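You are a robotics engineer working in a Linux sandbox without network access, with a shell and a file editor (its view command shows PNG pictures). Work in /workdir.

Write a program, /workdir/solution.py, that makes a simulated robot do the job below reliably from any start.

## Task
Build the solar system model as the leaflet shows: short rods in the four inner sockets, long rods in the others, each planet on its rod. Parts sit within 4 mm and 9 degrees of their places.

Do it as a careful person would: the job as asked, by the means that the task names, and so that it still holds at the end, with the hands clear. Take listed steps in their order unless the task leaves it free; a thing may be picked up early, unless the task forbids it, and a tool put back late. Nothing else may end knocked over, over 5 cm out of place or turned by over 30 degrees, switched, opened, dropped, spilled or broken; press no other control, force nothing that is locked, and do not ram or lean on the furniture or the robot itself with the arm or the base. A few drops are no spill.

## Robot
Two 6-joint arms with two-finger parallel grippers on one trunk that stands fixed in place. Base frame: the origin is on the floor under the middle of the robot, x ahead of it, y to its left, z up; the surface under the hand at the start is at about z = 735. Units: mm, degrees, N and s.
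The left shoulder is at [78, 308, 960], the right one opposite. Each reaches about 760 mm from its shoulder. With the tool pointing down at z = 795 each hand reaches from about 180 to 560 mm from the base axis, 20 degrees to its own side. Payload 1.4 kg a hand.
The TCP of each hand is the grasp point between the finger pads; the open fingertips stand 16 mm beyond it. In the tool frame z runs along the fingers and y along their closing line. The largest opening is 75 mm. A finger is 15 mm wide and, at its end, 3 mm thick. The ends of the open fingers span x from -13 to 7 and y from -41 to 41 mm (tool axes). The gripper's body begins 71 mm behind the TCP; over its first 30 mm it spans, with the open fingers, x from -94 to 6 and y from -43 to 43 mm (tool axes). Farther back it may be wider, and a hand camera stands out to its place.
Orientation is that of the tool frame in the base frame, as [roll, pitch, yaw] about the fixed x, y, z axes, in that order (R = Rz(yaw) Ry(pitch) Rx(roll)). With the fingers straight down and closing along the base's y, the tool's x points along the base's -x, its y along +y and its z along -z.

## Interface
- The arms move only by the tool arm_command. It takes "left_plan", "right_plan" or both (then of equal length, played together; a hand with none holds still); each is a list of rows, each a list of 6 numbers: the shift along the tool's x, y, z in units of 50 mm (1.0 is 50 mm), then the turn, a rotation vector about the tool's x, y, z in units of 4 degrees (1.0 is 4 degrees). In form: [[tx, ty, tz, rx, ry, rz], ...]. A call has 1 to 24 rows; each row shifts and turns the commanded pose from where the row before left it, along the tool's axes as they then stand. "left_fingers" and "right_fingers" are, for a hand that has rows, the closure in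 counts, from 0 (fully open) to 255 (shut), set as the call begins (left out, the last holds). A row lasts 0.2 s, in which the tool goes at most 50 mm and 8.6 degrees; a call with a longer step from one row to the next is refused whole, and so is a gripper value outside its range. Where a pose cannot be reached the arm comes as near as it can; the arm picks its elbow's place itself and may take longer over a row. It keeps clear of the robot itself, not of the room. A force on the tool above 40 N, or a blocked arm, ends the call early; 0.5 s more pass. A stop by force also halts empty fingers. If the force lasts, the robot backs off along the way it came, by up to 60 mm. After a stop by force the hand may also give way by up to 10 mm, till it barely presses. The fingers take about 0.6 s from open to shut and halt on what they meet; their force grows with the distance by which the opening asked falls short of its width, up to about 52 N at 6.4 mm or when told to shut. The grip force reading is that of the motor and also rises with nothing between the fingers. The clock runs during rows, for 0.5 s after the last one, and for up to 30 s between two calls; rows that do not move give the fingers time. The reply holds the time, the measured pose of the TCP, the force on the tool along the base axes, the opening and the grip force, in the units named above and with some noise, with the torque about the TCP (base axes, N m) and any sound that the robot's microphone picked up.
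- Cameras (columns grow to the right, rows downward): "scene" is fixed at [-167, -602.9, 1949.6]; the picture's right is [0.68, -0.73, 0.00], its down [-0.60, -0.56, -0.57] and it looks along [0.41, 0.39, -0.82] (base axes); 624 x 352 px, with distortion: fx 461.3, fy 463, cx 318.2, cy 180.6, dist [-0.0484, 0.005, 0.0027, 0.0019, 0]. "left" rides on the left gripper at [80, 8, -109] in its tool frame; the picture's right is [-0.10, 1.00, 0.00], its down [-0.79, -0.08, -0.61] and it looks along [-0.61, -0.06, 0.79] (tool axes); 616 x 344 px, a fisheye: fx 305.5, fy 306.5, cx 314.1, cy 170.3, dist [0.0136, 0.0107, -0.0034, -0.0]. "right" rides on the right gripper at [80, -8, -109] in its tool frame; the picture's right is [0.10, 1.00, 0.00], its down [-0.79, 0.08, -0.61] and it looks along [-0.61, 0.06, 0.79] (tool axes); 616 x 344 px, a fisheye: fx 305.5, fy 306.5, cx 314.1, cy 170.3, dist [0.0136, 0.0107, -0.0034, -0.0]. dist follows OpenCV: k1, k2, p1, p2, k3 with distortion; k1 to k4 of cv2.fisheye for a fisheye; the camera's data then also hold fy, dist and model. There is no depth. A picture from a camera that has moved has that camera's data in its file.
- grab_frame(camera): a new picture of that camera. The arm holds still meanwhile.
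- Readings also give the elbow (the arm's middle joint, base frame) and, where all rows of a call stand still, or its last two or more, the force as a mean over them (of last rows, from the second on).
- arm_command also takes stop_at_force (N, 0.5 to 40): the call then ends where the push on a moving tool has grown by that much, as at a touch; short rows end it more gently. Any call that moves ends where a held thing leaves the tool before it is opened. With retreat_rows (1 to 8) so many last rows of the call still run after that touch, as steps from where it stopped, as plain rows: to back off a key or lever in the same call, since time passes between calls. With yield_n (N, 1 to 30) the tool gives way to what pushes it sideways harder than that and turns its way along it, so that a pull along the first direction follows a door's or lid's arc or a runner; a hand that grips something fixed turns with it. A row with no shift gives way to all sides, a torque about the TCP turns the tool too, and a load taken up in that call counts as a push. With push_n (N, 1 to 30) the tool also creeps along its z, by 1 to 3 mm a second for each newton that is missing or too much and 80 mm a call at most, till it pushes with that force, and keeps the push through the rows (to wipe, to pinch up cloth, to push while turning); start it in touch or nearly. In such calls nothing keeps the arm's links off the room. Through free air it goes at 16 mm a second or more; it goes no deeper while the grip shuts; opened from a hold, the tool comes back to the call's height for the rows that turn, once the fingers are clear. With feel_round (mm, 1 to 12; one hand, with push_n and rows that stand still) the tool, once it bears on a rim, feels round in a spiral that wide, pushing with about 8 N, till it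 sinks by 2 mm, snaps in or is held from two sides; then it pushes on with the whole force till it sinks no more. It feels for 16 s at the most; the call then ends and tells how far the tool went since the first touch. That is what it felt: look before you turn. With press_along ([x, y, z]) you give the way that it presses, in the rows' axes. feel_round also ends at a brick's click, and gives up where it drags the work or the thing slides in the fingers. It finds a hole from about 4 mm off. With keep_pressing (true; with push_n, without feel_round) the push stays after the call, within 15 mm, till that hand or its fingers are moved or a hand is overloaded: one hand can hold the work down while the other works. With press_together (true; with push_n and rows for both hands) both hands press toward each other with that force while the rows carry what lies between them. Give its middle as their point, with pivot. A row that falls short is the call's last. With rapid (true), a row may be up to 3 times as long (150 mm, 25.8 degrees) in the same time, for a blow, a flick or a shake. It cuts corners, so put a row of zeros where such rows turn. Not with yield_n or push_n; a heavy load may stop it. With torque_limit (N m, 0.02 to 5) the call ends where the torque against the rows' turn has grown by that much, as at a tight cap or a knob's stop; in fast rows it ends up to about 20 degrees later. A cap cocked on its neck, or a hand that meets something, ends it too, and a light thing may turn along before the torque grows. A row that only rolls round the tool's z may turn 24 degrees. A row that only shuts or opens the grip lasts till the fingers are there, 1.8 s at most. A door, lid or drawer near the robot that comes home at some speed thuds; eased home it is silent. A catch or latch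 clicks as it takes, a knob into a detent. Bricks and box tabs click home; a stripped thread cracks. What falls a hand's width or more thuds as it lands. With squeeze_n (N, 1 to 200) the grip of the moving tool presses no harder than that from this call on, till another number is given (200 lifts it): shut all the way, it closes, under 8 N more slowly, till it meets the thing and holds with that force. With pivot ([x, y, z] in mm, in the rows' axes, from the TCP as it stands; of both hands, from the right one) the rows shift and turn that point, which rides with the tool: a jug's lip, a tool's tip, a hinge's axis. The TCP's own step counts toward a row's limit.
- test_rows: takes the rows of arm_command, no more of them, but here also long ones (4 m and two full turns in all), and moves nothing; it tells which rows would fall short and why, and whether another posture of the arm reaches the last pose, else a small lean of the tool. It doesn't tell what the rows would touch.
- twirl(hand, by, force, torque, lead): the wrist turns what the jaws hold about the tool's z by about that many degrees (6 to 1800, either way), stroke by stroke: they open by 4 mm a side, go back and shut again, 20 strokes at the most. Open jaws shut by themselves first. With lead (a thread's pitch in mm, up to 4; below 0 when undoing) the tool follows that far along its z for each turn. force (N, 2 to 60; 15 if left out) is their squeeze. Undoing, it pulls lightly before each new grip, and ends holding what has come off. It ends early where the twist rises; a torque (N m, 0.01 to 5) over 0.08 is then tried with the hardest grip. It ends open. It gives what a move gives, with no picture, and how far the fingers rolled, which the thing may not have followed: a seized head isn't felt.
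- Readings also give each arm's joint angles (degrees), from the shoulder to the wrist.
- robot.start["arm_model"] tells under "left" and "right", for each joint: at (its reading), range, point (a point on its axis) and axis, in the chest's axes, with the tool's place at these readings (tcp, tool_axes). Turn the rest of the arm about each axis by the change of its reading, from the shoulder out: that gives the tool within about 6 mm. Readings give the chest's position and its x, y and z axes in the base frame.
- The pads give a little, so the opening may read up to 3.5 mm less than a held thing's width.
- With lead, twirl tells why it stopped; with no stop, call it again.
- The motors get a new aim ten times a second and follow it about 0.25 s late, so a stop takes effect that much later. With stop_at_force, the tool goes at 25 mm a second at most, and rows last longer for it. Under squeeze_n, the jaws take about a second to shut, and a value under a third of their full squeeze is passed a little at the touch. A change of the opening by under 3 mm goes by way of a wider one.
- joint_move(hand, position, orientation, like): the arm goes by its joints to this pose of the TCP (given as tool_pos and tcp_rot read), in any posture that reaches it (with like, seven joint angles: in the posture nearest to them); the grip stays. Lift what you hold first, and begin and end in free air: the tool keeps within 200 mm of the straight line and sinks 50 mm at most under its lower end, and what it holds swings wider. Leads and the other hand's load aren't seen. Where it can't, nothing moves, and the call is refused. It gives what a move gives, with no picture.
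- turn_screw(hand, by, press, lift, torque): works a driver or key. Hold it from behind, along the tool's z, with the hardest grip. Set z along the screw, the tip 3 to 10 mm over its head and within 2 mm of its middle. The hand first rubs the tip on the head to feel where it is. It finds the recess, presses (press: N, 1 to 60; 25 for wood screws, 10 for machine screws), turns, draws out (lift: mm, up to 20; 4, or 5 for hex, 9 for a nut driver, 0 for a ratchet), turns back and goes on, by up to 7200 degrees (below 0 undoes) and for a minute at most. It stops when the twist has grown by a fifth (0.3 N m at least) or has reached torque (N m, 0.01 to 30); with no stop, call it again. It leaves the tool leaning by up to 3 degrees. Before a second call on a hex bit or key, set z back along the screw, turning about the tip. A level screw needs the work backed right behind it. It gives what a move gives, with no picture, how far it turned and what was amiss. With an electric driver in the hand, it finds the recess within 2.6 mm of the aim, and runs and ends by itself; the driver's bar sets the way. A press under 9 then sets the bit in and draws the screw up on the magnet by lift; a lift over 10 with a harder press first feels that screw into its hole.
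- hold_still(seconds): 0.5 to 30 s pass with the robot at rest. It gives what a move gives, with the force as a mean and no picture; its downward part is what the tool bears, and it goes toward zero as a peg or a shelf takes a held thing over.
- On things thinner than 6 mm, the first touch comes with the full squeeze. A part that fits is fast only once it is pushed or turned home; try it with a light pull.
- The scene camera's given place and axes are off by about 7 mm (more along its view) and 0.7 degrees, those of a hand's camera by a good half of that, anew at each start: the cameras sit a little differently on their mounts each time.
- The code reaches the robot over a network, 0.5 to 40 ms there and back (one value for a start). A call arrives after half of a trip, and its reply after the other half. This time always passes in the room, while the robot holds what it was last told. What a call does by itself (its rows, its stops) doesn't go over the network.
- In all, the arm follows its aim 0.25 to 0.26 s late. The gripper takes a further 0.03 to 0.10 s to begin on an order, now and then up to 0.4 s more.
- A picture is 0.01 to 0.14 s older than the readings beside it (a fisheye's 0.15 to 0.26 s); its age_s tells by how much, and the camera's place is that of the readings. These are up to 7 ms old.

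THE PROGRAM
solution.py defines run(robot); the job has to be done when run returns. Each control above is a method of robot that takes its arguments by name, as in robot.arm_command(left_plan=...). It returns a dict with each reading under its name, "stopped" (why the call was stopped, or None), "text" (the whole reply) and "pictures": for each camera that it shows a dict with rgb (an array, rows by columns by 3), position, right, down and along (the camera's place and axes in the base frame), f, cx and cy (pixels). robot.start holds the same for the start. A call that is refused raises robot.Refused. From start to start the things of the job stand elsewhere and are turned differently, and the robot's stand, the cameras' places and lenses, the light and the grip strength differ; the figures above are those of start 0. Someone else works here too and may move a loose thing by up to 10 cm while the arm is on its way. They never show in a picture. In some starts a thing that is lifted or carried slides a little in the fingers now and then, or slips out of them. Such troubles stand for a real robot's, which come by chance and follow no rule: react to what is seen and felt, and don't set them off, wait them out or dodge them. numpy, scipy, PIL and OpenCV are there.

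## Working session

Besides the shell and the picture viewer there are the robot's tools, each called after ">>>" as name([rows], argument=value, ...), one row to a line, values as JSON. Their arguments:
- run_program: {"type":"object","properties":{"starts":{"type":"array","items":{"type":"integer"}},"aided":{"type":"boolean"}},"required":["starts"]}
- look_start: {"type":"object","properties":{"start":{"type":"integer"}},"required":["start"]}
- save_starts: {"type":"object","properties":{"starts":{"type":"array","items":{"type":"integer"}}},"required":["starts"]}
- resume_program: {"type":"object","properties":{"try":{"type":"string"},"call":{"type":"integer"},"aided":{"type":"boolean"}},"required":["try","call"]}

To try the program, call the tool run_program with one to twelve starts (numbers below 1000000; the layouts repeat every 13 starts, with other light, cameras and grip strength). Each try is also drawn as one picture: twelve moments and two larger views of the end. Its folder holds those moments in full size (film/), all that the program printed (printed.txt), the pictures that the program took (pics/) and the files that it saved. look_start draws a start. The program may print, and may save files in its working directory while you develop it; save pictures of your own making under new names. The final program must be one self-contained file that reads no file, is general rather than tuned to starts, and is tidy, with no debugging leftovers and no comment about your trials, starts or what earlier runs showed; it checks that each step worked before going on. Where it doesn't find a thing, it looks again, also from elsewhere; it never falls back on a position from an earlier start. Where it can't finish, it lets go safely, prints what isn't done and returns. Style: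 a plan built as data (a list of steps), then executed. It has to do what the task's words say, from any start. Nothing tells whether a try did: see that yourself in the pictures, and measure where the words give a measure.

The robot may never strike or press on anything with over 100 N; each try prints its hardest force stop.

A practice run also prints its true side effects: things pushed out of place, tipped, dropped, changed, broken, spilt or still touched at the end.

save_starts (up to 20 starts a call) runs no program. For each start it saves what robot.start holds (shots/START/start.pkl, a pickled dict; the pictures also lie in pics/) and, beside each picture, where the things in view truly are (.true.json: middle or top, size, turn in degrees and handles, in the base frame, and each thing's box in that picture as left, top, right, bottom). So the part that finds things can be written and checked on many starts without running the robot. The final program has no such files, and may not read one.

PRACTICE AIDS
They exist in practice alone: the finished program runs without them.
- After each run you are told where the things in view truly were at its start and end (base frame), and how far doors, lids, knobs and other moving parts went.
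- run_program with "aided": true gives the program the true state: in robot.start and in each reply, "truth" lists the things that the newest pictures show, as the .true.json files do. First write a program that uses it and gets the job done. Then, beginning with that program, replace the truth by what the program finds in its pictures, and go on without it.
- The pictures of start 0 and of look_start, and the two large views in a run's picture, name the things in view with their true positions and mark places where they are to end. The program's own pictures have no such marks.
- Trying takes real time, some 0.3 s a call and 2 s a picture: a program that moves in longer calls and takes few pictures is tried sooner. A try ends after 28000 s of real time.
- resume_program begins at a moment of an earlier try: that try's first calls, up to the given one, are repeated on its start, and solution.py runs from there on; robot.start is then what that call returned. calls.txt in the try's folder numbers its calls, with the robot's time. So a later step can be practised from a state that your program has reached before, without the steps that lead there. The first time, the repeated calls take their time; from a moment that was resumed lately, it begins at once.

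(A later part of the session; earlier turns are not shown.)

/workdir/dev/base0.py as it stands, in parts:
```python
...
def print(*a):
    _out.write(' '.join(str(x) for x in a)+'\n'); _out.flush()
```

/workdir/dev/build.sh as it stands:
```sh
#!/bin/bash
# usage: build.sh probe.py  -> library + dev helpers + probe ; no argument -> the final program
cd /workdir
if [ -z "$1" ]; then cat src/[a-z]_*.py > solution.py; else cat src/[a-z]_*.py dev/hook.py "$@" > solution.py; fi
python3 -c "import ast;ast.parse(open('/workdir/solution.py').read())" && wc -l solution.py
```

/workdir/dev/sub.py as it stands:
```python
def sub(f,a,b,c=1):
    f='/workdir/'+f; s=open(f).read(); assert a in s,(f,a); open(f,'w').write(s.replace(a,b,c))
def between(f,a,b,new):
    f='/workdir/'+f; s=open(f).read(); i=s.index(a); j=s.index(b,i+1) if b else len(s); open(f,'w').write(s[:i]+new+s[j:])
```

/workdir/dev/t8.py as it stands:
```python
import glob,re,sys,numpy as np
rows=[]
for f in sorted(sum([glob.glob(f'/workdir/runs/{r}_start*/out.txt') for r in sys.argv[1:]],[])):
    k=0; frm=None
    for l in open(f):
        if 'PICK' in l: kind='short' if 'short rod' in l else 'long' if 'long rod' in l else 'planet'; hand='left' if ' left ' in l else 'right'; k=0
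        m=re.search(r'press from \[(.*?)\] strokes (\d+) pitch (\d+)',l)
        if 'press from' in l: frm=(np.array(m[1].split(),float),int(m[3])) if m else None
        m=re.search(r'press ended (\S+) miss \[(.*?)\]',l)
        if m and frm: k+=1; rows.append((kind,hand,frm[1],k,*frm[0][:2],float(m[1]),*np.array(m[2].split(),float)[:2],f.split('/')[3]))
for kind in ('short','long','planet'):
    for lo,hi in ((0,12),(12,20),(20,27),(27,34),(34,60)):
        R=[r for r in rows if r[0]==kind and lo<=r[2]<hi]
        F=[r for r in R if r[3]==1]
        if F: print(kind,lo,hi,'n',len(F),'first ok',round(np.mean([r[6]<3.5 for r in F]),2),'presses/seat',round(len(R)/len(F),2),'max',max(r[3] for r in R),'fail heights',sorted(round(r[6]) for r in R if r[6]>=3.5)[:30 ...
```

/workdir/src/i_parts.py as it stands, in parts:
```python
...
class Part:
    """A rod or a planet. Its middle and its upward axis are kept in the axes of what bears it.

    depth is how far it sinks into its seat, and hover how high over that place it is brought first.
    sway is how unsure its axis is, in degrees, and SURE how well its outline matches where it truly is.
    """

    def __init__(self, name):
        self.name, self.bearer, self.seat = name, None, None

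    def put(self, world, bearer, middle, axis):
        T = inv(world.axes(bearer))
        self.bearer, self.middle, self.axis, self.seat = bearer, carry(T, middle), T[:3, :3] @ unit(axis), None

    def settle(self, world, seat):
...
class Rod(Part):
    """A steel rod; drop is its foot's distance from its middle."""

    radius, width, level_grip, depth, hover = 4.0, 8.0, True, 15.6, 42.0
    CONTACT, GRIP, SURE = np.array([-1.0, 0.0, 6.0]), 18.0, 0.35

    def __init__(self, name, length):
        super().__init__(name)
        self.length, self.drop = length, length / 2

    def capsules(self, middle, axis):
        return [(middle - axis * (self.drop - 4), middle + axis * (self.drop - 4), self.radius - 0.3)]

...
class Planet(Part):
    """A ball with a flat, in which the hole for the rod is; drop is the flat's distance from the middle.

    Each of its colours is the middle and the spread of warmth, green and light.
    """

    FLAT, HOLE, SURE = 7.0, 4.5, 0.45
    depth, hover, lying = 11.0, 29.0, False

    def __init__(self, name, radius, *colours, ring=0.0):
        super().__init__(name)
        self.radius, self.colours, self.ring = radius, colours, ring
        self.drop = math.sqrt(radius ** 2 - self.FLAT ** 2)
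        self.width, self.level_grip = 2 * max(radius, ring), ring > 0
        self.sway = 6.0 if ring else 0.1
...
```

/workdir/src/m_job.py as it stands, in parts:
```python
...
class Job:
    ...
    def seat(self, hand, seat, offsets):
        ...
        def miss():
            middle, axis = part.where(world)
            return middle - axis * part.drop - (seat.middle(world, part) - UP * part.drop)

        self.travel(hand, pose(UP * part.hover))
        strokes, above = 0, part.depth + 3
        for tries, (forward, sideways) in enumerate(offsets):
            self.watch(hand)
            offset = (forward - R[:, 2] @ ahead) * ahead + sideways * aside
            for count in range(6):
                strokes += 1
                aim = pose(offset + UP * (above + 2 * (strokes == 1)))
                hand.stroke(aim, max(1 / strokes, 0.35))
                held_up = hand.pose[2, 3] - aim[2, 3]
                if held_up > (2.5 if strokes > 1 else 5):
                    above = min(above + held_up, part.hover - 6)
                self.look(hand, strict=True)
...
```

```bash
cd /workdir/dev; cat >> t8.py <<'E'
print('rods: success by forward miss')
for lo,hi in ((0,12),(12,20),(20,27),(27,60)):
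    R=[r for r in rows if r[0]!='planet' and lo<=r[2]<hi and 'start59' not in r[-1]]
    s=f'{lo}-{hi}:'
    for a,b in ((-9,-2.5),(-2.5,-1.7),(-1.7,-1.1),(-1.1,-.6),(-.6,-.1),(-.1,.5),(.5,9)):
        Q=[r for r in R if a<=r[4]<b]; s+=f' [{a},{b}) {sum(r[6]<3.5 for r in Q)}/{len(Q)}'
    print(s)
print('sideways')
for lo,hi in ((0,20),(20,60)):
    R=[r for r in rows if r[0]!='planet' and lo<=r[2]<hi and 'start59' not in r[-1]]
    s=f'{lo}-{hi}:'
    for a,b in ((-9,-.6),(-.6,-.3),(-.3,0),(0,.3),(.3,.6),(.6,9)):
        Q=[r for r in R if a<=r[5]<b]; s+=f' [{a},{b}) {sum(r[6]<3.5 for r in Q)}/{len(Q)}'
    print(s)
import collections
print('long sequences')
seq=[]
for r in rows+[('x','',0,1)]:
    if r[3]==1:
        if len(seq)>3 and seq[0][0]!='planet': print(seq[0][-1],seq[0][:3],' '.join(f'({q[4]:.1f},{q[5]:.1f})>{q[6]:.0f}' for q in seq[:13]))
        seq=[]
    seq.append(r)
E
python3 t8.py 022 025 026 | tail -n +16
```

```text
rods: success by forward miss
0-12: [-9,-2.5) 0/0 [-2.5,-1.7) 1/1 [-1.7,-1.1) 0/0 [-1.1,-0.6) 14/17 [-0.6,-0.1) 43/48 [-0.1,0.5) 61/64 [0.5,9) 8/10
12-20: [-9,-2.5) 0/0 [-2.5,-1.7) 2/2 [-1.7,-1.1) 3/3 [-1.1,-0.6) 14/17 [-0.6,-0.1) 24/33 [-0.1,0.5) 23/26 [0.5,9) 6/12
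20-27: [-9,-2.5) 1/1 [-2.5,-1.7) 1/2 [-1.7,-1.1) 9/10 [-1.1,-0.6) 8/13 [-0.6,-0.1) 12/20 [-0.1,0.5) 8/20 [0.5,9) 0/2
27-60: [-9,-2.5) 4/12 [-2.5,-1.7) 7/11 [-1.7,-1.1) 4/6 [-1.1,-0.6) 16/24 [-0.6,-0.1) 10/31 [-0.1,0.5) 5/17 [0.5,9) 0/11
sideways
0-20: [-9,-0.6) 21/24 [-0.6,-0.3) 42/48 [-0.3,0) 47/55 [0,0.3) 44/50 [0.3,0.6) 30/35 [0.6,9) 15/21
20-60: [-9,-0.6) 7/28 [-0.6,-0.3) 19/43 [-0.3,0) 15/29 [0,0.3) 24/33 [0.3,0.6) 15/27 [0.6,9) 5/20
long sequences
022_start53 ('long', 'left', 30) (-0.3,0.3)>13 (-0.4,0.2)>16 (-3.6,0.7)>14 (1.2,-0.1)>17 (-3.3,0.2)>0
022_start56 ('short', 'left', 29) (0.9,-0.3)>15 (-0.2,-0.2)>6 (0.2,-0.8)>12 (0.6,0.1)>14 (-3.1,-0.2)>14 (1.8,-1.3)>14 (-0.4,1.0)>13 (0.1,-0.9)>3
022_start59 ('long', 'left', 8) (1.0,-0.6)>20 (0.6,0.2)>21 (-1.2,-0.0)>5 (1.2,0.5)>22 (-1.2,-1.5)>24 (2.1,-0.5)>9 (-0.8,1.6)>25 (3.1,0.7)>22 (4.6,-0.7)>20 (-2.5,-3.8)>6 (-0.1,-0.6)>9 (3.8,-0.4)>14 (-0.4,-0.1)>13
022_start63 ('long', 'left', 28) (-0.5,0.3)>13 (-0.4,-0.1)>6 (-2.0,-0.1)>15 (0.3,-0.2)>2
025_start65 ('short', 'left', 30) (0.8,-1.7)>16 (-1.0,-0.9)>14 (-1.9,-0.3)>14 (0.0,-0.4)>15 (-3.9,-2.0)>16 (2.4,0.3)>15 (-0.2,0.3)>-0
025_start74 ('short', 'left', 14) (0.5,-0.1)>16 (0.7,-0.3)>15 (-0.3,-0.2)>14 (1.3,0.5)>15 (-2.3,-0.1)>-0
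026_start82 ('short', 'left', 22) (-1.4,-1.2)>13 (-0.1,-1.0)>14 (-2.2,-0.7)>13 (0.3,-0.6)>14 (-2.6,-1.0)>-1
026_start82 ('short', 'left', 38) (-0.5,-0.5)>13 (-0.3,-0.5)>13 (-1.9,-0.5)>13 (-2.9,-0.4)>14 (-2.8,-0.1)>13 (2.2,-0.8)>15 (-1.1,1.1)>13 (0.0,-1.5)>14 (-4.0,-0.3)>13 (3.9,-0.0)>15 (-1.1,-0.6)>14 (-0.4,-0.5)>13 (-2.3,0.2)>-0
026_start82 ('long', 'left', 45) (-0.8,-0.3)>12 (-1.7,-1.2)>13 (-2.1,-0.7)>12 (0.3,-0.6)>14 (-3.3,0.1)>-2
026_start82 ('long', 'left', 31) (-0.3,-0.6)>14 (1.1,-0.5)>14 (-3.6,-0.7)>13 (1.3,-0.7)>14 (-3.2,-1.1)>13 (2.4,-0.2)>16 (-0.0,0.9)>15 (0.2,-2.1)>14 (-3.5,0.0)>-1
```

```bash
cd /workdir/dev; cat >> t8.py <<'E'
print('planets: success by forward miss')
for lo,hi in ((0,12),(12,20),(20,27),(27,34),(34,60)):
    R=[r for r in rows if r[0]=='planet' and lo<=r[2]<hi and 'start59' not in r[-1]]
    s=f'{lo}-{hi}:'
    for a,b in ((-9,-2.5),(-2.5,-1.7),(-1.7,-1.1),(-1.1,-.6),(-.6,-.1),(-.1,.5),(.5,9)):
        Q=[r for r in R if a<=r[4]<b]; s+=f' [{a},{b}) {sum(r[6]<3.5 for r in Q)}/{len(Q)}'
    print(s)
print('final miss of successes (fwd, side) by lean')
for kind in ('rod','planet'):
  for lo,hi in ((0,12),(12,20),(20,27),(27,60)):
    R=np.array([(r[4],r[5],r[7],r[8]) for r in rows if (r[0]=='planet')==(kind=='planet') and lo<=r[2]<hi and r[6]<3.5])
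    print(kind,lo,hi,len(R),R.mean(0).round(2),R.std(0).round(2))
E
python3 t8.py 022 025 026 | sed -n '/^planets/,$p'
```

```text
planets: success by forward miss
0-12: [-9,-2.5) 0/1 [-2.5,-1.7) 0/1 [-1.7,-1.1) 0/5 [-1.1,-0.6) 5/6 [-0.6,-0.1) 33/40 [-0.1,0.5) 57/62 [0.5,9) 12/14
12-20: [-9,-2.5) 0/0 [-2.5,-1.7) 0/0 [-1.7,-1.1) 0/2 [-1.1,-0.6) 12/16 [-0.6,-0.1) 23/25 [-0.1,0.5) 27/32 [0.5,9) 3/5
20-27: [-9,-2.5) 0/0 [-2.5,-1.7) 0/4 [-1.7,-1.1) 0/1 [-1.1,-0.6) 4/8 [-0.6,-0.1) 17/19 [-0.1,0.5) 17/26 [0.5,9) 5/5
27-34: [-9,-2.5) 0/0 [-2.5,-1.7) 0/2 [-1.7,-1.1) 0/1 [-1.1,-0.6) 12/14 [-0.6,-0.1) 11/15 [-0.1,0.5) 12/15 [0.5,9) 0/0
34-60: [-9,-2.5) 0/0 [-2.5,-1.7) 0/2 [-1.7,-1.1) 3/9 [-1.1,-0.6) 8/13 [-0.6,-0.1) 13/22 [-0.1,0.5) 1/5 [0.5,9) 1/1
final miss of successes (fwd, side) by lean
rod 0 12 131 [-0.13 -0.07 -0.08  0.12] [0.44 0.46 0.66 0.52]
rod 12 20 74 [-0.33 -0.2  -0.2   0.07] [0.62 0.43 0.71 0.48]
rod 20 27 40 [-0.72 -0.09 -0.13  0.06] [0.64 0.46 0.71 0.45]
rod 27 60 46 [-1.08 -0.09 -0.1   0.02] [0.92 0.46 0.79 0.5 ]
planet 0 12 108 [ 0.02 -0.01  0.43  0.2 ] [0.4  0.35 0.82 0.8 ]
planet 12 20 68 [-0.28  0.04  1.46  0.13] [0.41 0.43 1.16 0.77]
planet 20 27 46 [-0.1   0.01  1.68  0.36] [0.48 0.33 1.59 0.91]
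planet 27 60 62 [-0.49 -0.03  2.31  0.46] [0.42 0.36 1.21 0.62]
```

```bash
cd /workdir; cat > /tmp/e.py <<'E'
import sys; sys.path.insert(0,'/workdir/dev')
from sub import *
sub('src/i_parts.py','''    sway is how unsure its axis is, in degrees, and SURE how well its outline matches where it truly is.
''','''    sway is how unsure its axis is, in degrees, and SURE how well its outline matches where it truly is.
    A leaning hand gives way forward as it presses; AIM_BACK is how far a level one would aim back for that, in mm.
''')
sub('src/i_parts.py','CONTACT, GRIP, SURE = np.array([-1.0, 0.0, 6.0]), 18.0, 0.35','CONTACT, GRIP, SURE, AIM_BACK = np.array([-1.0, 0.0, 6.0]), 18.0, 0.35, 3.0')
sub('src/i_parts.py','FLAT, HOLE, SURE = 7.0, 4.5, 0.45','FLAT, HOLE, SURE, AIM_BACK = 7.0, 4.5, 0.45, 0.7')
sub('src/m_job.py','offset = (forward - R[:, 2] @ ahead) * ahead','offset = (forward - part.AIM_BACK * R[:, 2] @ ahead) * ahead')
E
python3 /tmp/e.py; dev/build.sh dev/spy.py
```

```text
2463 solution.py
```

>>> run_program(starts=[91,92,93,94,95,96,97,98,99,100,102,103], aided=true)

```text
start 91: the program ran to its end; ended at 932 s after 522 calls; force stops 0; side effects: none; picture: runs/027_start91/film.png
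truly, at the start (base frame, mm): solar system base middle [468.0, -73.0, 766.0], turned -87.0 degrees; short rod middle [363.0, 181.0, 773.0], turned -86.0 degrees; small grey planet middle [384.0, -384.0, 754.0], turned -58.0 degrees; short rod middle [367.0, 121.0, 773.0], turned -86.0 degrees; cream planet middle [481.0, -335.0, 766.0], turned -94.0 degrees; short rod middle [422.0, 185.0, 773.0], turned -86.0 degrees; blue and green planet middle [297.0, -435.0, 758.0], turned -39.0 degrees; short rod middle [427.0, 125.0, 773.0], turned -86.0 degrees; red planet middle [335.0, -355.0, 756.0], turned 4.0 degrees; long rod middle [482.0, 189.0, 790.0], turned -86.0 degrees; striped orange planet middle [598.0, -189.0, 760.0], turned -19.0 degrees; long rod middle [487.0, 129.0, 790.0], turned -86.0 degrees; ringed yellow planet middle [486.0, -444.0, 762.0], turned 90.0 degrees; long rod middle [542.0, 194.0, 790.0], turned -86.0 degrees; teal planet middle [282.0, -241.0, 753.0], turned 5.0 degrees; long rod middle [546.0, 134.0, 790.0], turned -86.0 degrees
truly, at the end (base frame, mm): solar system base middle [468.0, -73.0, 766.0], turned -87.0 degrees; short rod middle [430.0, -127.0, 783.0], turned -115.0 degrees; small grey planet middle [450.0, -20.0, 813.0], turned 52.0 degrees; short rod middle [450.0, -20.0, 783.0], turned -96.0 degrees; cream planet middle [430.0, -127.0, 817.0], turned -58.0 degrees; short rod middle [393.0, -61.0, 783.0], turned -132.0 degrees; blue and green planet middle [393.0, -61.0, 817.0], turned -23.0 degrees; short rod middle [504.0, -151.0, 783.0], turned -122.0 degrees; red planet middle [504.0, -151.0, 815.0], turned 59.0 degrees; long rod middle [384.0, 10.0, 800.0], turned -116.0 degrees; striped orange planet middle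 [526.0, 4.0, 861.0], turned 129.0 degrees; long rod middle [572.0, -101.0, 800.0], turned -107.0 degrees; ringed yellow planet middle [572.0, -101.0, 856.0], turned 130.0 degrees; long rod middle [441.0, -197.0, 800.0], turned -142.0 degrees; teal planet middle [384.0, 10.0, 855.0], turned -6.0 degrees; long rod middle [526.0, 4.0, 800.0], turned -96.0 degrees
The model is built.

start 92: the program ran to its end; ended at 1423 s after 750 calls; force stops 0; side effects: none; picture: runs/027_start92/film.png
truly, at the start (base frame, mm): solar system base middle [501.0, 129.0, 766.0], turned -94.0 degrees; short rod middle [422.0, 392.0, 773.0], turned -92.0 degrees; small grey planet middle [364.0, -242.0, 754.0], turned 11.0 degrees; short rod middle [420.0, 332.0, 773.0], turned -92.0 degrees; cream planet middle [678.0, -149.0, 750.0], turned 117.0 degrees; short rod middle [482.0, 390.0, 773.0], turned -92.0 degrees; blue and green planet middle [345.0, -194.0, 758.0], turned -71.0 degrees; short rod middle [480.0, 330.0, 773.0], turned -92.0 degrees; red planet middle [372.0, -45.0, 747.0], turned -19.0 degrees; long rod middle [542.0, 388.0, 790.0], turned -92.0 degrees; striped orange planet middle [572.0, -113.0, 768.0], turned 31.0 degrees; long rod middle [540.0, 328.0, 790.0], turned -92.0 degrees; ringed yellow planet middle [631.0, -284.0, 754.0], turned 77.0 degrees; long rod middle [602.0, 387.0, 790.0], turned -92.0 degrees; teal planet middle [411.0, -180.0, 761.0], turned -112.0 degrees; long rod middle [600.0, 327.0, 790.0], turned -92.0 degrees
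truly, at the end (base frame, mm): solar system base middle [501.0, 129.0, 766.0], turned -94.0 degrees; short rod middle [491.0, 184.0, 783.0], turned -121.0 degrees; small grey planet middle [491.0, 184.0, 813.0], turned 176.0 degrees; short rod middle [457.0, 80.0, 783.0], turned -121.0 degrees; cream planet middle [457.0, 80.0, 817.0], turned 145.0 degrees; short rod middle [528.0, 48.0, 783.0], turned -130.0 degrees; blue and green planet middle [429.0, 150.0, 817.0], turned 24.0 degrees; short rod middle [428.0, 150.0, 783.0], turned -112.0 degrees; red planet middle [528.0, 48.0, 815.0], turned -62.0 degrees; long rod middle [569.0, 199.0, 800.0], turned -111.0 degrees; striped orange planet middle [569.0, 199.0, 861.0], turned 110.0 degrees; long rod middle [429.0, 222.0, 800.0], turned -107.0 degrees; ringed yellow planet middle [601.0, 89.0, 856.0], turned 176.0 degrees; long rod middle [460.0, 9.0, 800.0], turned -137.0 degrees; teal planet middle [429.0, 222.0, 855.0], turned -78.0 degrees; long rod middle [601.0, 89.0, 800.0], turned -112.0 degrees
Venus on its rod: the Venus is not where it was
Mars on its rod: it does not go on its rod
The model is built.

start 93: the program ran to its end; ended at 838 s after 476 calls; force stops 0; side effects: none; picture: runs/027_start93/film.png
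truly, at the start (base frame, mm): solar system base middle [464.0, 70.0, 766.0], turned -95.0 degrees; short rod middle [372.0, 348.0, 773.0], turned -97.0 degrees; small grey planet middle [343.0, -299.0, 754.0], turned 41.0 degrees; short rod middle [365.0, 288.0, 773.0], turned -97.0 degrees; cream planet middle [647.0, -233.0, 750.0], turned -51.0 degrees; short rod middle [432.0, 340.0, 773.0], turned -97.0 degrees; blue and green planet middle [361.0, -216.0, 758.0], turned 127.0 degrees; short rod middle [425.0, 281.0, 773.0], turned -97.0 degrees; red planet middle [323.0, -120.0, 748.0], turned -81.0 degrees; long rod middle [491.0, 333.0, 790.0], turned -97.0 degrees; striped orange planet middle [545.0, -146.0, 768.0], turned 75.0 degrees; long rod middle [484.0, 274.0, 790.0], turned -97.0 degrees; ringed yellow planet middle [535.0, -339.0, 754.0], turned 45.0 degrees; long rod middle [551.0, 326.0, 790.0], turned -97.0 degrees; teal planet middle [397.0, -155.0, 761.0], turned -151.0 degrees; long rod middle [544.0, 266.0, 790.0], turned -97.0 degrees
truly, at the end (base frame, mm): solar system base middle [464.0, 70.0, 766.0], turned -95.0 degrees; short rod middle [454.0, 125.0, 783.0], turned -132.0 degrees; small grey planet middle [454.0, 125.0, 813.0], turned 121.0 degrees; short rod middle [419.0, 21.0, 783.0], turned -137.0 degrees; cream planet middle [419.0, 21.0, 817.0], turned -19.0 degrees; short rod middle [489.0, -13.0, 783.0], turned -141.0 degrees; blue and green planet middle [391.0, 92.0, 817.0], turned 157.0 degrees; short rod middle [391.0, 92.0, 783.0], turned -134.0 degrees; red planet middle [489.0, -13.0, 815.0], turned -125.0 degrees; long rod middle [421.0, -50.0, 800.0], turned -152.0 degrees; striped orange planet middle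 [532.0, 139.0, 861.0], turned -116.0 degrees; long rod middle [532.0, 139.0, 800.0], turned -117.0 degrees; ringed yellow planet middle [564.0, 28.0, 856.0], turned 129.0 degrees; long rod middle [563.0, 28.0, 800.0], turned -127.0 degrees; teal planet middle [392.0, 164.0, 855.0], turned 59.0 degrees; long rod middle [392.0, 164.0, 800.0], turned -119.0 degrees
The model is built.

start 94: the program ran to its end; ended at 1616 s after 841 calls; force stops 0; side effects: none; picture: runs/027_start94/film.png
truly, at the start (base frame, mm): solar system base middle [474.0, 104.0, 766.0], turned -90.0 degrees; short rod middle [362.0, 399.0, 773.0], turned -91.0 degrees; small grey planet middle [277.0, -1.0, 746.0], turned -135.0 degrees; short rod middle [361.0, 339.0, 773.0], turned -91.0 degrees; cream planet middle [537.0, -300.0, 750.0], turned -107.0 degrees; short rod middle [422.0, 398.0, 773.0], turned -91.0 degrees; blue and green planet middle [280.0, -170.0, 750.0], turned -171.0 degrees; short rod middle [421.0, 338.0, 773.0], turned -91.0 degrees; red planet middle [336.0, -181.0, 756.0], turned -148.0 degrees; long rod middle [482.0, 397.0, 790.0], turned -91.0 degrees; striped orange planet middle [628.0, -228.0, 760.0], turned -164.0 degrees; long rod middle [481.0, 337.0, 790.0], turned -91.0 degrees; ringed yellow planet middle [463.0, -107.0, 763.0], turned 12.0 degrees; long rod middle [542.0, 395.0, 790.0], turned -91.0 degrees; teal planet middle [376.0, -349.0, 753.0], turned 125.0 degrees; long rod middle [541.0, 335.0, 790.0], turned -91.0 degrees
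truly, at the end (base frame, mm): solar system base middle [474.0, 104.0, 766.0], turned -90.0 degrees; short rod middle [460.0, 158.0, 783.0], turned -161.0 degrees; small grey planet middle [460.0, 158.0, 813.0], turned -124.0 degrees; short rod middle [433.0, 52.0, 783.0], turned -137.0 degrees; cream planet middle [433.0, 52.0, 817.0], turned 145.0 degrees; short rod middle [505.0, 24.0, 783.0], turned -142.0 degrees; blue and green planet middle [399.0, 120.0, 817.0], turned -16.0 degrees; short rod middle [400.0, 120.0, 783.0], turned -117.0 degrees; red planet middle [505.0, 24.0, 815.0], turned -118.0 degrees; long rod middle [576.0, 70.0, 800.0], turned -127.0 degrees; striped orange planet middle [536.0, 178.0, 861.0], turned -30.0 degrees; long rod middle [395.0, 192.0, 800.0], turned -116.0 degrees; ringed yellow planet middle [576.0, 70.0, 856.0], turned 63.0 degrees; long rod middle [536.0, 178.0, 800.0], turned -117.0 degrees; teal planet middle [395.0, 192.0, 855.0], turned 49.0 degrees; long rod middle [440.0, -18.0, 800.0], turned -132.0 degrees
Venus on its rod: the Venus is not where it was
The model is built.

start 95: the program ran to its end; ended at 958 s after 532 calls; force stops 0; side effects: none; picture: runs/027_start95/film.png
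truly, at the start (base frame, mm): solar system base middle [496.0, 3.0, 766.0], turned -99.0 degrees; short rod middle [398.0, 289.0, 773.0], turned -90.0 degrees; small grey planet middle [464.0, -382.0, 746.0], turned -17.0 degrees; short rod middle [398.0, 229.0, 773.0], turned -90.0 degrees; cream planet middle [713.0, -220.0, 750.0], turned 120.0 degrees; short rod middle [458.0, 288.0, 773.0], turned -90.0 degrees; blue and green planet middle [351.0, -244.0, 758.0], turned -106.0 degrees; short rod middle [458.0, 228.0, 773.0], turned -90.0 degrees; red planet middle [365.0, -191.0, 756.0], turned -83.0 degrees; long rod middle [518.0, 288.0, 790.0], turned -90.0 degrees; striped orange planet middle [633.0, -371.0, 760.0], turned 149.0 degrees; long rod middle [518.0, 228.0, 790.0], turned -90.0 degrees; ringed yellow planet middle [525.0, -262.0, 762.0], turned -171.0 degrees; long rod middle [578.0, 287.0, 790.0], turned -90.0 degrees; teal planet middle [406.0, -391.0, 753.0], turned -76.0 degrees; long rod middle [578.0, 227.0, 790.0], turned -90.0 degrees
truly, at the end (base frame, mm): solar system base middle [496.0, 3.0, 766.0], turned -99.0 degrees; short rod middle [515.0, -81.0, 783.0], turned -126.0 degrees; small grey planet middle [489.0, 59.0, 813.0], turned 33.0 degrees; short rod middle [424.0, 30.0, 783.0], turned -115.0 degrees; cream planet middle [448.0, -42.0, 817.0], turned 50.0 degrees; short rod middle [448.0, -42.0, 783.0], turned -129.0 degrees; blue and green planet middle [424.0, 30.0, 817.0], turned -76.0 degrees; short rod middle [490.0, 59.0, 783.0], turned -115.0 degrees; red planet middle [515.0, -81.0, 815.0], turned -118.0 degrees; long rod middle [431.0, 102.0, 800.0], turned -121.0 degrees; striped orange planet middle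 [568.0, 67.0, 861.0], turned -115.0 degrees; long rod middle [568.0, 67.0, 800.0], turned -106.0 degrees; ringed yellow planet middle [592.0, -45.0, 856.0], turned 174.0 degrees; long rod middle [445.0, -113.0, 800.0], turned -136.0 degrees; teal planet middle [431.0, 102.0, 855.0], turned 164.0 degrees; long rod middle [592.0, -45.0, 800.0], turned -116.0 degrees
The model is built.

start 96: the program ran to its end; ended at 760 s after 442 calls; force stops 0; side effects: none; picture: runs/027_start96/film.png
truly, at the start (base frame, mm): solar system base middle [374.0, -17.0, 766.0], turned -91.0 degrees; short rod middle [301.0, 242.0, 773.0], turned -91.0 degrees; small grey planet middle [282.0, -437.0, 746.0], turned 73.0 degrees; short rod middle [301.0, 182.0, 773.0], turned -91.0 degrees; cream planet middle [415.0, -252.0, 758.0], turned -170.0 degrees; short rod middle [361.0, 241.0, 773.0], turned -91.0 degrees; blue and green planet middle [251.0, -348.0, 758.0], turned -19.0 degrees; short rod middle [361.0, 181.0, 773.0], turned -91.0 degrees; red planet middle [230.0, -257.0, 748.0], turned 142.0 degrees; long rod middle [421.0, 241.0, 790.0], turned -91.0 degrees; striped orange planet middle [509.0, -277.0, 776.0], turned -90.0 degrees; long rod middle [421.0, 181.0, 790.0], turned -91.0 degrees; ringed yellow planet middle [494.0, -445.0, 754.0], turned 169.0 degrees; long rod middle [481.0, 240.0, 790.0], turned -91.0 degrees; teal planet middle [337.0, -258.0, 761.0], turned 6.0 degrees; long rod middle [481.0, 180.0, 790.0], turned -91.0 degrees
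truly, at the end (base frame, mm): solar system base middle [374.0, -17.0, 766.0], turned -91.0 degrees; short rod middle [361.0, 38.0, 783.0], turned -121.0 degrees; small grey planet middle [361.0, 37.0, 813.0], turned 128.0 degrees; short rod middle [332.0, -68.0, 783.0], turned -122.0 degrees; cream planet middle [332.0, -68.0, 817.0], turned -70.0 degrees; short rod middle [300.0, 1.0, 783.0], turned -142.0 degrees; blue and green planet middle [300.0, 1.0, 817.0], turned 91.0 degrees; short rod middle [404.0, -97.0, 783.0], turned -122.0 degrees; red planet middle [404.0, -97.0, 815.0], turned -122.0 degrees; long rod middle [438.0, 56.0, 800.0], turned -111.0 degrees; striped orange planet middle [438.0, 56.0, 861.0], turned -45.0 degrees; long rod middle [297.0, 73.0, 800.0], turned -112.0 degrees; ringed yellow planet middle [476.0, -53.0, 856.0], turned -146.0 degrees; long rod middle [476.0, -53.0, 800.0], turned -121.0 degrees; teal planet middle [297.0, 72.0, 855.0], turned 76.0 degrees; long rod middle [338.0, -139.0, 800.0], turned -127.0 degrees
The model is built.

start 97: the program ran to its end; ended at 1394 s after 683 calls; force stops 0; side effects: none; picture: runs/027_start97/film.png
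truly, at the start (base frame, mm): solar system base middle [363.0, 22.0, 766.0], turned -91.0 degrees; short rod middle [254.0, 294.0, 773.0], turned -95.0 degrees; small grey planet middle [223.0, -379.0, 746.0], turned 52.0 degrees; short rod middle [249.0, 234.0, 773.0], turned -95.0 degrees; cream planet middle [385.0, -196.0, 758.0], turned -86.0 degrees; short rod middle [314.0, 289.0, 773.0], turned -95.0 degrees; blue and green planet middle [216.0, -293.0, 758.0], turned 140.0 degrees; short rod middle [309.0, 229.0, 773.0], turned -95.0 degrees; red planet middle [174.0, -238.0, 748.0], turned 161.0 degrees; long rod middle [373.0, 284.0, 790.0], turned -95.0 degrees; striped orange planet middle [512.0, -391.0, 760.0], turned 135.0 degrees; long rod middle [368.0, 224.0, 790.0], turned -95.0 degrees; ringed yellow planet middle [387.0, -389.0, 754.0], turned -65.0 degrees; long rod middle [433.0, 279.0, 790.0], turned -95.0 degrees; teal planet middle [259.0, -223.0, 761.0], turned 28.0 degrees; long rod middle [428.0, 219.0, 790.0], turned -95.0 degrees
truly, at the end (base frame, mm): solar system base middle [363.0, 22.0, 766.0], turned -91.0 degrees; short rod middle [322.0, -30.0, 783.0], turned -146.0 degrees; small grey planet middle [349.0, 76.0, 813.0], turned -152.0 degrees; short rod middle [349.0, 76.0, 783.0], turned -111.0 degrees; cream planet middle [322.0, -30.0, 817.0], turned -101.0 degrees; short rod middle [394.0, -59.0, 783.0], turned -119.0 degrees; blue and green planet middle [289.0, 39.0, 817.0], turned -49.0 degrees; short rod middle [289.0, 39.0, 783.0], turned -76.0 degrees; red planet middle [394.0, -59.0, 815.0], turned 99.0 degrees; long rod middle [465.0, -13.0, 800.0], turned -135.0 degrees; striped orange planet middle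 [426.0, 95.0, 861.0], turned -170.0 degrees; long rod middle [328.0, -100.0, 800.0], turned -139.0 degrees; ringed yellow planet middle [465.0, -13.0, 856.0], turned 30.0 degrees; long rod middle [285.0, 111.0, 800.0], turned -134.0 degrees; teal planet middle [285.0, 110.0, 855.0], turned 168.0 degrees; long rod middle [426.0, 95.0, 800.0], turned -113.0 degrees
Neptune on its rod: it does not go on its rod
The model is built.

start 98: the program ran to its end; ended at 1020 s after 559 calls; force stops 0; side effects: none; picture: runs/027_start98/film.png
truly, at the start (base frame, mm): solar system base middle [411.0, 51.0, 766.0], turned -91.0 degrees; short rod middle [319.0, 359.0, 773.0], turned -96.0 degrees; small grey planet middle [278.0, -353.0, 746.0], turned -32.0 degrees; short rod middle [313.0, 299.0, 773.0], turned -96.0 degrees; cream planet middle [560.0, -236.0, 750.0], turned -106.0 degrees; short rod middle [378.0, 353.0, 773.0], turned -96.0 degrees; blue and green planet middle [219.0, -297.0, 750.0], turned -176.0 degrees; short rod middle [372.0, 293.0, 773.0], turned -96.0 degrees; red planet middle [259.0, -175.0, 756.0], turned -55.0 degrees; long rod middle [438.0, 347.0, 790.0], turned -96.0 degrees; striped orange planet middle [472.0, -156.0, 768.0], turned 47.0 degrees; long rod middle [432.0, 287.0, 790.0], turned -96.0 degrees; ringed yellow planet middle [433.0, -263.0, 770.0], turned -90.0 degrees; long rod middle [498.0, 341.0, 790.0], turned -96.0 degrees; teal planet middle [338.0, -152.0, 761.0], turned -169.0 degrees; long rod middle [492.0, 281.0, 790.0], turned -96.0 degrees
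truly, at the end (base frame, mm): solar system base middle [411.0, 51.0, 766.0], turned -91.0 degrees; short rod middle [370.0, 0.0, 783.0], turned -150.0 degrees; small grey planet middle [397.0, 106.0, 813.0], turned 78.0 degrees; short rod middle [397.0, 106.0, 783.0], turned -126.0 degrees; cream planet middle [370.0, 0.0, 817.0], turned -61.0 degrees; short rod middle [443.0, -29.0, 783.0], turned -136.0 degrees; blue and green planet middle [337.0, 68.0, 817.0], turned 38.0 degrees; short rod middle [337.0, 68.0, 783.0], turned -136.0 degrees; red planet middle [443.0, -29.0, 815.0], turned -135.0 degrees; long rod middle [333.0, 140.0, 800.0], turned -136.0 degrees; striped orange planet middle [474.0, 125.0, 861.0], turned 81.0 degrees; long rod middle [474.0, 125.0, 800.0], turned -121.0 degrees; ringed yellow planet middle [513.0, 17.0, 856.0], turned -65.0 degrees; long rod middle [377.0, -71.0, 800.0], turned -156.0 degrees; teal planet middle [333.0, 140.0, 855.0], turned -139.0 degrees; long rod middle [513.0, 17.0, 800.0], turned -126.0 degrees
The model is built.

start 99: the program ran to its end; ended at 767 s after 434 calls; force stops 0; side effects: none; picture: runs/027_start99/film.png
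truly, at the start (base frame, mm): solar system base middle [406.0, 79.0, 766.0], turned -93.0 degrees; short rod middle [316.0, 342.0, 773.0], turned -89.0 degrees; small grey planet middle [309.0, -222.0, 754.0], turned 30.0 degrees; short rod middle [317.0, 282.0, 773.0], turned -89.0 degrees; cream planet middle [564.0, -257.0, 750.0], turned 72.0 degrees; short rod middle [376.0, 343.0, 773.0], turned -89.0 degrees; blue and green planet middle [258.0, -270.0, 758.0], turned 107.0 degrees; short rod middle [377.0, 283.0, 773.0], turned -89.0 degrees; red planet middle [232.0, -333.0, 748.0], turned -59.0 degrees; long rod middle [436.0, 344.0, 790.0], turned -89.0 degrees; striped orange planet middle [541.0, -152.0, 768.0], turned -178.0 degrees; long rod middle [437.0, 284.0, 790.0], turned -89.0 degrees; ringed yellow planet middle [542.0, -334.0, 754.0], turned -6.0 degrees; long rod middle [496.0, 346.0, 790.0], turned -89.0 degrees; teal planet middle [250.0, -120.0, 753.0], turned 129.0 degrees; long rod middle [497.0, 286.0, 790.0], turned -89.0 degrees
truly, at the end (base frame, mm): solar system base middle [406.0, 79.0, 766.0], turned -93.0 degrees; short rod middle [395.0, 134.0, 783.0], turned -124.0 degrees; small grey planet middle [395.0, 134.0, 813.0], turned 45.0 degrees; short rod middle [363.0, 29.0, 783.0], turned -131.0 degrees; cream planet middle [363.0, 30.0, 817.0], turned 121.0 degrees; short rod middle [434.0, -2.0, 783.0], turned -129.0 degrees; blue and green planet middle [333.0, 99.0, 817.0], turned -129.0 degrees; short rod middle [333.0, 99.0, 783.0], turned -123.0 degrees; red planet middle [434.0, -2.0, 815.0], turned 131.0 degrees; long rod middle [332.0, 171.0, 800.0], turned -123.0 degrees; striped orange planet middle [472.0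, 150.0, 861.0], turned -148.0 degrees; long rod middle [507.0, 41.0, 800.0], turned -119.0 degrees; ringed yellow planet middle [507.0, 40.0, 856.0], turned 64.0 degrees; long rod middle [367.0, -41.0, 800.0], turned -149.0 degrees; teal planet middle [332.0, 171.0, 855.0], turned -176.0 degrees; long rod middle [472.0, 150.0, 800.0], turned -109.0 degrees
The model is built.

start 100: the program ran to its end; ended at 767 s after 433 calls; force stops 0; side effects: none; picture: runs/027_start100/film.png
truly, at the start (base frame, mm): solar system base middle [412.0, 37.0, 766.0], turned -90.0 degrees; short rod middle [309.0, 353.0, 773.0], turned -95.0 degrees; small grey planet middle [233.0, -258.0, 746.0], turned -129.0 degrees; short rod middle [304.0, 293.0, 773.0], turned -95.0 degrees; cream planet middle [523.0, -282.0, 758.0], turned 26.0 degrees; short rod middle [369.0, 348.0, 773.0], turned -95.0 degrees; blue and green planet middle [260.0, -320.0, 750.0], turned 78.0 degrees; short rod middle [364.0, 288.0, 773.0], turned -95.0 degrees; red planet middle [258.0, -204.0, 756.0], turned 140.0 degrees; long rod middle [429.0, 343.0, 790.0], turned -95.0 degrees; striped orange planet middle [509.0, -177.0, 776.0], turned -90.0 degrees; long rod middle [423.0, 283.0, 790.0], turned -95.0 degrees; ringed yellow planet middle [525.0, -356.0, 754.0], turned 13.0 degrees; long rod middle [488.0, 338.0, 790.0], turned -95.0 degrees; teal planet middle [354.0, -146.0, 761.0], turned -2.0 degrees; long rod middle [483.0, 278.0, 790.0], turned -95.0 degrees
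truly, at the end (base frame, mm): solar system base middle [412.0, 37.0, 766.0], turned -90.0 degrees; short rod middle [372.0, -15.0, 783.0], turned -150.0 degrees; small grey planet middle [397.0, 91.0, 813.0], turned 31.0 degrees; short rod middle [397.0, 91.0, 783.0], turned -131.0 degrees; cream planet middle [372.0, -15.0, 817.0], turned 90.0 degrees; short rod middle [445.0, -43.0, 783.0], turned -136.0 degrees; blue and green planet middle [338.0, 52.0, 817.0], turned -140.0 degrees; short rod middle [338.0, 52.0, 783.0], turned -141.0 degrees; red planet middle [445.0, -42.0, 815.0], turned 110.0 degrees; long rod middle [333.0, 124.0, 800.0], turned -140.0 degrees; striped orange planet middle [474.0, 111.0, 861.0], turned -55.0 degrees; long rod middle [474.0, 111.0, 800.0], turned -120.0 degrees; ringed yellow planet middle [515.0, 4.0, 856.0], turned 54.0 degrees; long rod middle [380.0, -86.0, 800.0], turned -146.0 degrees; teal planet middle [333.0, 124.0, 855.0], turned -131.0 degrees; long rod middle [515.0, 4.0, 800.0], turned -130.0 degrees
The model is built.

start 102: the program ran to its end; ended at 853 s after 486 calls; force stops 0; side effects: none; picture: runs/027_start102/film.png
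truly, at the start (base frame, mm): solar system base middle [459.0, 21.0, 766.0], turned -87.0 degrees; short rod middle [373.0, 286.0, 773.0], turned -95.0 degrees; small grey planet middle [377.0, -285.0, 754.0], turned -95.0 degrees; short rod middle [368.0, 226.0, 773.0], turned -95.0 degrees; cream planet middle [543.0, -392.0, 750.0], turned 31.0 degrees; short rod middle [433.0, 281.0, 773.0], turned -95.0 degrees; blue and green planet middle [360.0, -175.0, 750.0], turned 5.0 degrees; short rod middle [428.0, 221.0, 773.0], turned -95.0 degrees; red planet middle [297.0, -396.0, 748.0], turned -100.0 degrees; long rod middle [492.0, 276.0, 790.0], turned -95.0 degrees; striped orange planet middle [559.0, -227.0, 776.0], turned -90.0 degrees; long rod middle [488.0, 217.0, 790.0], turned -95.0 degrees; ringed yellow planet middle [480.0, -275.0, 762.0], turned 31.0 degrees; long rod middle [552.0, 272.0, 790.0], turned -95.0 degrees; teal planet middle [362.0, -394.0, 753.0], turned -57.0 degrees; long rod middle [547.0, 212.0, 790.0], turned -95.0 degrees
truly, at the end (base frame, mm): solar system base middle [459.0, 21.0, 766.0], turned -87.0 degrees; short rod middle [441.0, 74.0, 783.0], turned -126.0 degrees; small grey planet middle [441.0, 74.0, 813.0], turned -51.0 degrees; short rod middle [384.0, 33.0, 783.0], turned -124.0 degrees; cream planet middle [421.0, -33.0, 817.0], turned 76.0 degrees; short rod middle [495.0, -57.0, 783.0], turned -135.0 degrees; blue and green planet middle [384.0, 33.0, 817.0], turned -39.0 degrees; short rod middle [421.0, -33.0, 783.0], turned -129.0 degrees; red planet middle [495.0, -57.0, 815.0], turned -31.0 degrees; long rod middle [375.0, 104.0, 800.0], turned -126.0 degrees; striped orange planet middle [517.0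, 98.0, 861.0], turned 45.0 degrees; long rod middle [563.0, -8.0, 800.0], turned -114.0 degrees; ringed yellow planet middle [563.0, -7.0, 856.0], turned 100.0 degrees; long rod middle [432.0, -104.0, 800.0], turned -145.0 degrees; teal planet middle [375.0, 104.0, 855.0], turned 169.0 degrees; long rod middle [517.0, 98.0, 800.0], turned -109.0 degrees
The model is built.

start 103: the program ran to its end; ended at 1076 s after 581 calls; force stops 0; side effects: none; picture: runs/027_start103/film.png
truly, at the start (base frame, mm): solar system base middle [416.0, 64.0, 766.0], turned -89.0 degrees; short rod middle [311.0, 332.0, 773.0], turned -94.0 degrees; small grey planet middle [237.0, -80.0, 746.0], turned -82.0 degrees; short rod middle [307.0, 273.0, 773.0], turned -94.0 degrees; cream planet middle [456.0, -254.0, 758.0], turned -179.0 degrees; short rod middle [371.0, 328.0, 773.0], turned -94.0 degrees; blue and green planet middle [246.0, -329.0, 750.0], turned -99.0 degrees; short rod middle [367.0, 268.0, 773.0], turned -94.0 degrees; red planet middle [292.0, -154.0, 756.0], turned -26.0 degrees; long rod middle [431.0, 324.0, 790.0], turned -94.0 degrees; striped orange planet middle [576.0, -106.0, 759.0], turned 142.0 degrees; long rod middle [426.0, 264.0, 790.0], turned -94.0 degrees; ringed yellow planet middle [531.0, -297.0, 762.0], turned -135.0 degrees; long rod middle [490.0, 320.0, 790.0], turned -94.0 degrees; teal planet middle [305.0, -248.0, 761.0], turned -169.0 degrees; long rod middle [486.0, 260.0, 790.0], turned -94.0 degrees
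truly, at the end (base frame, mm): solar system base middle [416.0, 64.0, 766.0], turned -89.0 degrees; short rod middle [400.0, 118.0, 783.0], turned -134.0 degrees; small grey planet middle [401.0, 118.0, 813.0], turned -32.0 degrees; short rod middle [377.0, 11.0, 783.0], turned -124.0 degrees; cream planet middle [377.0, 11.0, 817.0], turned -145.0 degrees; short rod middle [450.0, -15.0, 783.0], turned -135.0 degrees; blue and green planet middle [341.0, 78.0, 817.0], turned 112.0 degrees; short rod middle [341.0, 78.0, 783.0], turned -123.0 degrees; red planet middle [450.0, -15.0, 815.0], turned -42.0 degrees; long rod middle [520.0, 33.0, 800.0], turned -125.0 degrees; striped orange planet middle [477.0, 140.0, 861.0], turned -152.0 degrees; long rod middle [335.0, 150.0, 800.0], turned -114.0 degrees; ringed yellow planet middle [519.0, 33.0, 856.0], turned -49.0 degrees; long rod middle [477.0, 140.0, 800.0], turned -115.0 degrees; teal planet middle [335.0, 150.0, 855.0], turned 81.0 degrees; long rod middle [386.0, -59.0, 800.0], turned -133.0 degrees
Earth on its rod: the Earth is not where it was
The model is built.
```

```bash
cd /workdir/dev; python3 t8.py 027 | head -16 | cut -c1-170; awk '/===== Mars on/,/===== a long/' ../runs/027_start92/out.txt | grep -E "PICK|INSPECT|SEAT|SETDOWN|release|TROUBLE|press ended|check Mars 3|heard" | sed 's/  */ /g;s/\[ /[/g;s/ \]/]/g;s/steps.*//' | cut -c1-150
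```

```text
short 0 12 n 26 first ok 0.88 presses/seat 1.12 max 2 fail heights [13, 13, 14]
short 12 20 n 12 first ok 1.0 presses/seat 1.0 max 1 fail heights []
short 20 27 n 6 first ok 0.83 presses/seat 1.17 max 2 fail heights [13]
short 27 34 n 3 first ok 0.67 presses/seat 1.33 max 2 fail heights [12]
short 34 60 n 1 first ok 1.0 presses/seat 1.0 max 1 fail heights []
long 0 12 n 17 first ok 1.0 presses/seat 1.0 max 1 fail heights []
long 12 20 n 11 first ok 1.0 presses/seat 1.0 max 1 fail heights []
long 20 27 n 9 first ok 1.0 presses/seat 1.0 max 1 fail heights []
long 27 34 n 8 first ok 0.88 presses/seat 1.12 max 2 fail heights [13]
long 34 60 n 4 first ok 0.75 presses/seat 1.25 max 2 fail heights [14]
planet 0 12 n 39 first ok 0.95 presses/seat 1.1 max 3 fail heights [10, 10, 10, 11, 11, 11]
planet 12 20 n 24 first ok 0.92 presses/seat 1.17 max 3 fail heights [10, 10, 10, 11, 11, 11]
planet 20 27 n 15 first ok 0.87 presses/seat 1.27 max 3 fail heights [10, 10, 10, 11, 11, 11]
planet 27 34 n 15 first ok 0.87 presses/seat 1.2 max 3 fail heights [7, 11, 11, 11]
planet 34 60 n 12 first ok 0.83 presses/seat 1.33 max 3 fail heights [11, 11, 11, 11, 11, 11]
rods: success by forward miss
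 240 439 check Mars 3 1.04 moved [0. -0. -0.3] tilt 0 true [372.0, -45.0, 747.0] tilt 155
 240 439 PICK Mars left cost 1.2 open 43.0 pitch 23 [368. -36. 747.] table
 256 463 press ended 11.3 miss [2.3 -0.6 11.3] 
 262 471 press ended 10.9 miss [3.6 -0.6 10.9] 
 272 486 press ended 11.3 miss [0.3 -0.6 11.3] 
 273 488 SEAT False
 283 515 INSPECT 161 [0.25 -0.31 0.92] tilt 102 true [304.0, -69.0, 1069.0] tilt 102
 283 515 SETDOWN Mars
 290 532 press ended 1.0 miss 
 290 532 release at [341. 50. 748.] tilt 132
 294 541 check Mars 3 1.0 moved [-0. 0. -0.6] tilt 132 true [351.0, 46.0, 747.0] tilt 155
 294 541 PICK Mars left cost 13.3 open 43.0 pitch 27 [347. 56. 748.] table
 312 581 INSPECT 25 [0.76 0.02 0.65] tilt 83 true [304.0, -71.0, 1070.0] tilt 82
 312 581 SETDOWN Mars
 319 599 press ended -0.6 miss 
 319 599 release at [339. 51. 745.] tilt 100
 323 607 check Mars 3 1.05 moved [0.7 3. -1.] tilt 100 true [345.0, 61.0, 747.0] tilt 155
 323 607 PICK Mars left cost 10.8 open 43.0 pitch 10 [342. 71. 748.] table
 341 648 INSPECT 73 [0.28 0.41 0.87] tilt 121 true [303.0, -71.0, 1068.0] tilt 121
 341 648 SETDOWN Mars
 347 664 press ended 0.9 miss 
 347 664 release at [337. 53. 746.] tilt 123
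 351 672 check Mars 3 0.89 moved [0.1 -0. -0.5] tilt 123 true [351.0, 47.0, 747.0] tilt 155
 351 672 PICK Mars left cost 12.6 open 43.0 pitch 11 [347. 57. 748.] table
 369 713 INSPECT 34 [0.54 -0.01 0.84] tilt 97 true [304.0, -71.0, 1069.0] tilt 95
 369 713 SETDOWN Mars
 376 730 press ended -0.7 miss 
 376 730 release at [339. 52. 746.] tilt 117
 380 738 check Mars 3 1.04 moved [0. -0. -0.9] tilt 117 true [346.0, 42.0, 748.0] tilt 112
 380 738 PICK Mars left cost 10.6 open 43.0 pitch 45 [342. 51. 748.] table
 398 780 INSPECT 4 [0.88 0.36 -0.31] tilt 54 true [305.0, -70.0, 1069.0] tilt 57
 398 780 SETDOWN Mars
 405 797 press ended 0.1 miss 
 405 797 release at [339. 52. 746.] tilt 45
 409 805 check Mars 3 1.04 moved [-0. -0. -1.1] tilt 44 true [349.0, 46.0, 748.0] tilt 67
 409 805 PICK Mars left cost 2.2 open 43.0 pitch 8 [345. 55. 748.] table
 428 849 INSPECT 24 [-0.97 -0. -0.24] tilt 120 true [304.0, -70.0, 1069.0] tilt 119
 428 849 SETDOWN Mars
 433 861 press ended 2.5 miss 
 433 861 release at [370. 279. 748.] tilt 61
 437 867 check Mars 3 0.87 moved [-0. -0. -0.8] tilt 61 true [371.0, 271.0, 748.0] tilt 67
 437 867 PICK Mars left cost 1.9 open 43.0 pitch 9 [370. 281. 748.] table
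 456 910 INSPECT 7 [-0.86 0.05 -0.51] tilt 108 true [306.0, -70.0, 1069.0] tilt 106
 456 910 SETDOWN Mars
 463 926 press ended 2.7 miss 
 463 926 release at [344. 47. 747.] tilt 9
 467 934 check Mars 3 1.04 moved [-0. -0. -0.8] tilt 0 true [348.0, 39.0, 748.0] tilt 0
 467 934 PICK Mars left cost 1.2 open 43.0 pitch 23 [344. 48. 747.] table
 485 962 press ended 2.2 miss [2.6 -0.8 2.2] 
 485 962 release at [526. 53. 816.] tilt 1
 488 965 SEAT True
```

```bash
cd /workdir/dev; awk '/===== Neptune on/,/END/' ../runs/027_start97/out.txt | grep -E "PICK|INSPECT|SEAT|SETDOWN|release|TROUBLE|press ended|check Neptune 3|heard" | sed 's/  */ /g;s/\[ /[/g;s/ \]/]/g;s/steps.*//' | cut -c1-150
```

```text
 394 709 check Neptune 3 0.89 moved [-0. 0. -1.7] tilt 0 
 394 709 PICK Neptune right cost 1.4 open 52.0 pitch 15 [588. -297. 752.] table
 410 738 press ended 10.1 miss [-1.6 0.2 10.1] 
 416 747 press ended 10.5 miss [0.1 -0.1 10.5] 
 422 756 press ended 10.3 miss [-2.1 -0.2 10.3] 
 423 759 SEAT False
 434 790 INSPECT 45 [-0.05 -0.67 -0.74] tilt 86 
 434 790 SETDOWN Neptune
 441 807 press ended 1.5 miss 
 441 807 release at [269. -150. 752.] tilt 40
 445 816 check Neptune 3 1.07 moved [-0. 0. -1.] tilt 40 
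 445 816 PICK Neptune left cost 7.6 open 52.0 pitch 10 [271. -151. 753.] table
 467 871 INSPECT 10 [0.64 0. -0.77] tilt 31 
 467 871 SETDOWN Neptune
 473 884 press ended 2.2 miss 
 473 884 release at [219. 148. 752.] tilt 25
 477 894 check Neptune 3 1.06 moved [0. -0. -0.7] tilt 24 
 477 894 PICK Neptune left cost 7.5 open 52.0 pitch 13 [218. 146. 753.] table
 496 944 INSPECT 9 [0.72 -0. -0.69] tilt 30 
 496 944 SETDOWN Neptune
 502 958 press ended 2.3 miss 
 502 958 release at [220. 148. 752.] tilt 30
 506 968 check Neptune 3 1.06 moved [0. -0. -0.7] tilt 30 
 506 968 PICK Neptune left cost 8.4 open 52.0 pitch 7 [220. 148. 753.] table
 525 1018 INSPECT 5 [0.66 -0.05 -0.75] tilt 28 
 525 1018 SETDOWN Neptune
 531 1032 press ended 2.5 miss 
 531 1032 release at [220. 148. 753.] tilt 26
 535 1042 check Neptune 3 1.07 moved [0. 0. -1.] tilt 26 
 535 1042 PICK Neptune left cost 7.7 open 52.0 pitch 12 [215. 140. 753.] table
 554 1092 INSPECT 30 [0.92 0.03 -0.39] tilt 36 
 554 1092 SETDOWN Neptune
 559 1104 press ended 1.9 miss 
 559 1104 release at [219. 147. 752.] tilt 52
 563 1113 check Neptune 3 1.05 moved [-0.1 0. -0.5] tilt 52 
 563 1113 PICK Neptune left cost 10.8 open 52.0 pitch 16 [217. 147. 753.] table
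 582 1162 INSPECT 8 [0.97 0.03 -0.25] tilt 40 
 582 1162 SETDOWN Neptune
 588 1175 press ended 1.9 miss 
 588 1175 release at [220. 149. 752.] tilt 60
 592 1185 check Neptune 3 1.06 moved [0. 0. -0.7] tilt 60 
 592 1185 PICK Neptune left cost 11.4 open 52.0 pitch 15 [220. 150. 753.] table
 611 1234 INSPECT 1 [0.97 0.01 -0.26] tilt 39 
 611 1234 SETDOWN Neptune
 617 1252 press ended 2.0 miss 
 617 1252 release at [410. -149. 751.] tilt 47
 623 1270 check Neptune 3 1.07 moved [-0. 0. -1.] tilt 47 
 623 1270 PICK Neptune right cost 2.9 open 52.0 pitch 6 [412. -153. 753.] table
 641 1310 INSPECT 9 [-0.79 -0.15 -0.6] tilt 104 
 641 1310 SETDOWN Neptune
 646 1324 press ended 2.9 miss 
 646 1324 release at [473. -148. 752.] tilt 9
 650 1332 check Neptune 3 0.96 moved [0. -0. -1.1] tilt 0 
 650 1332 PICK Neptune right cost 0.4 open 52.0 pitch 0 [474. -147. 752.] table
 672 1366 press ended -0.6 miss [0.1 0.5 -0.6] 
 672 1366 release at [328. -99. 853.] tilt 0
 675 1370 SEAT True
```

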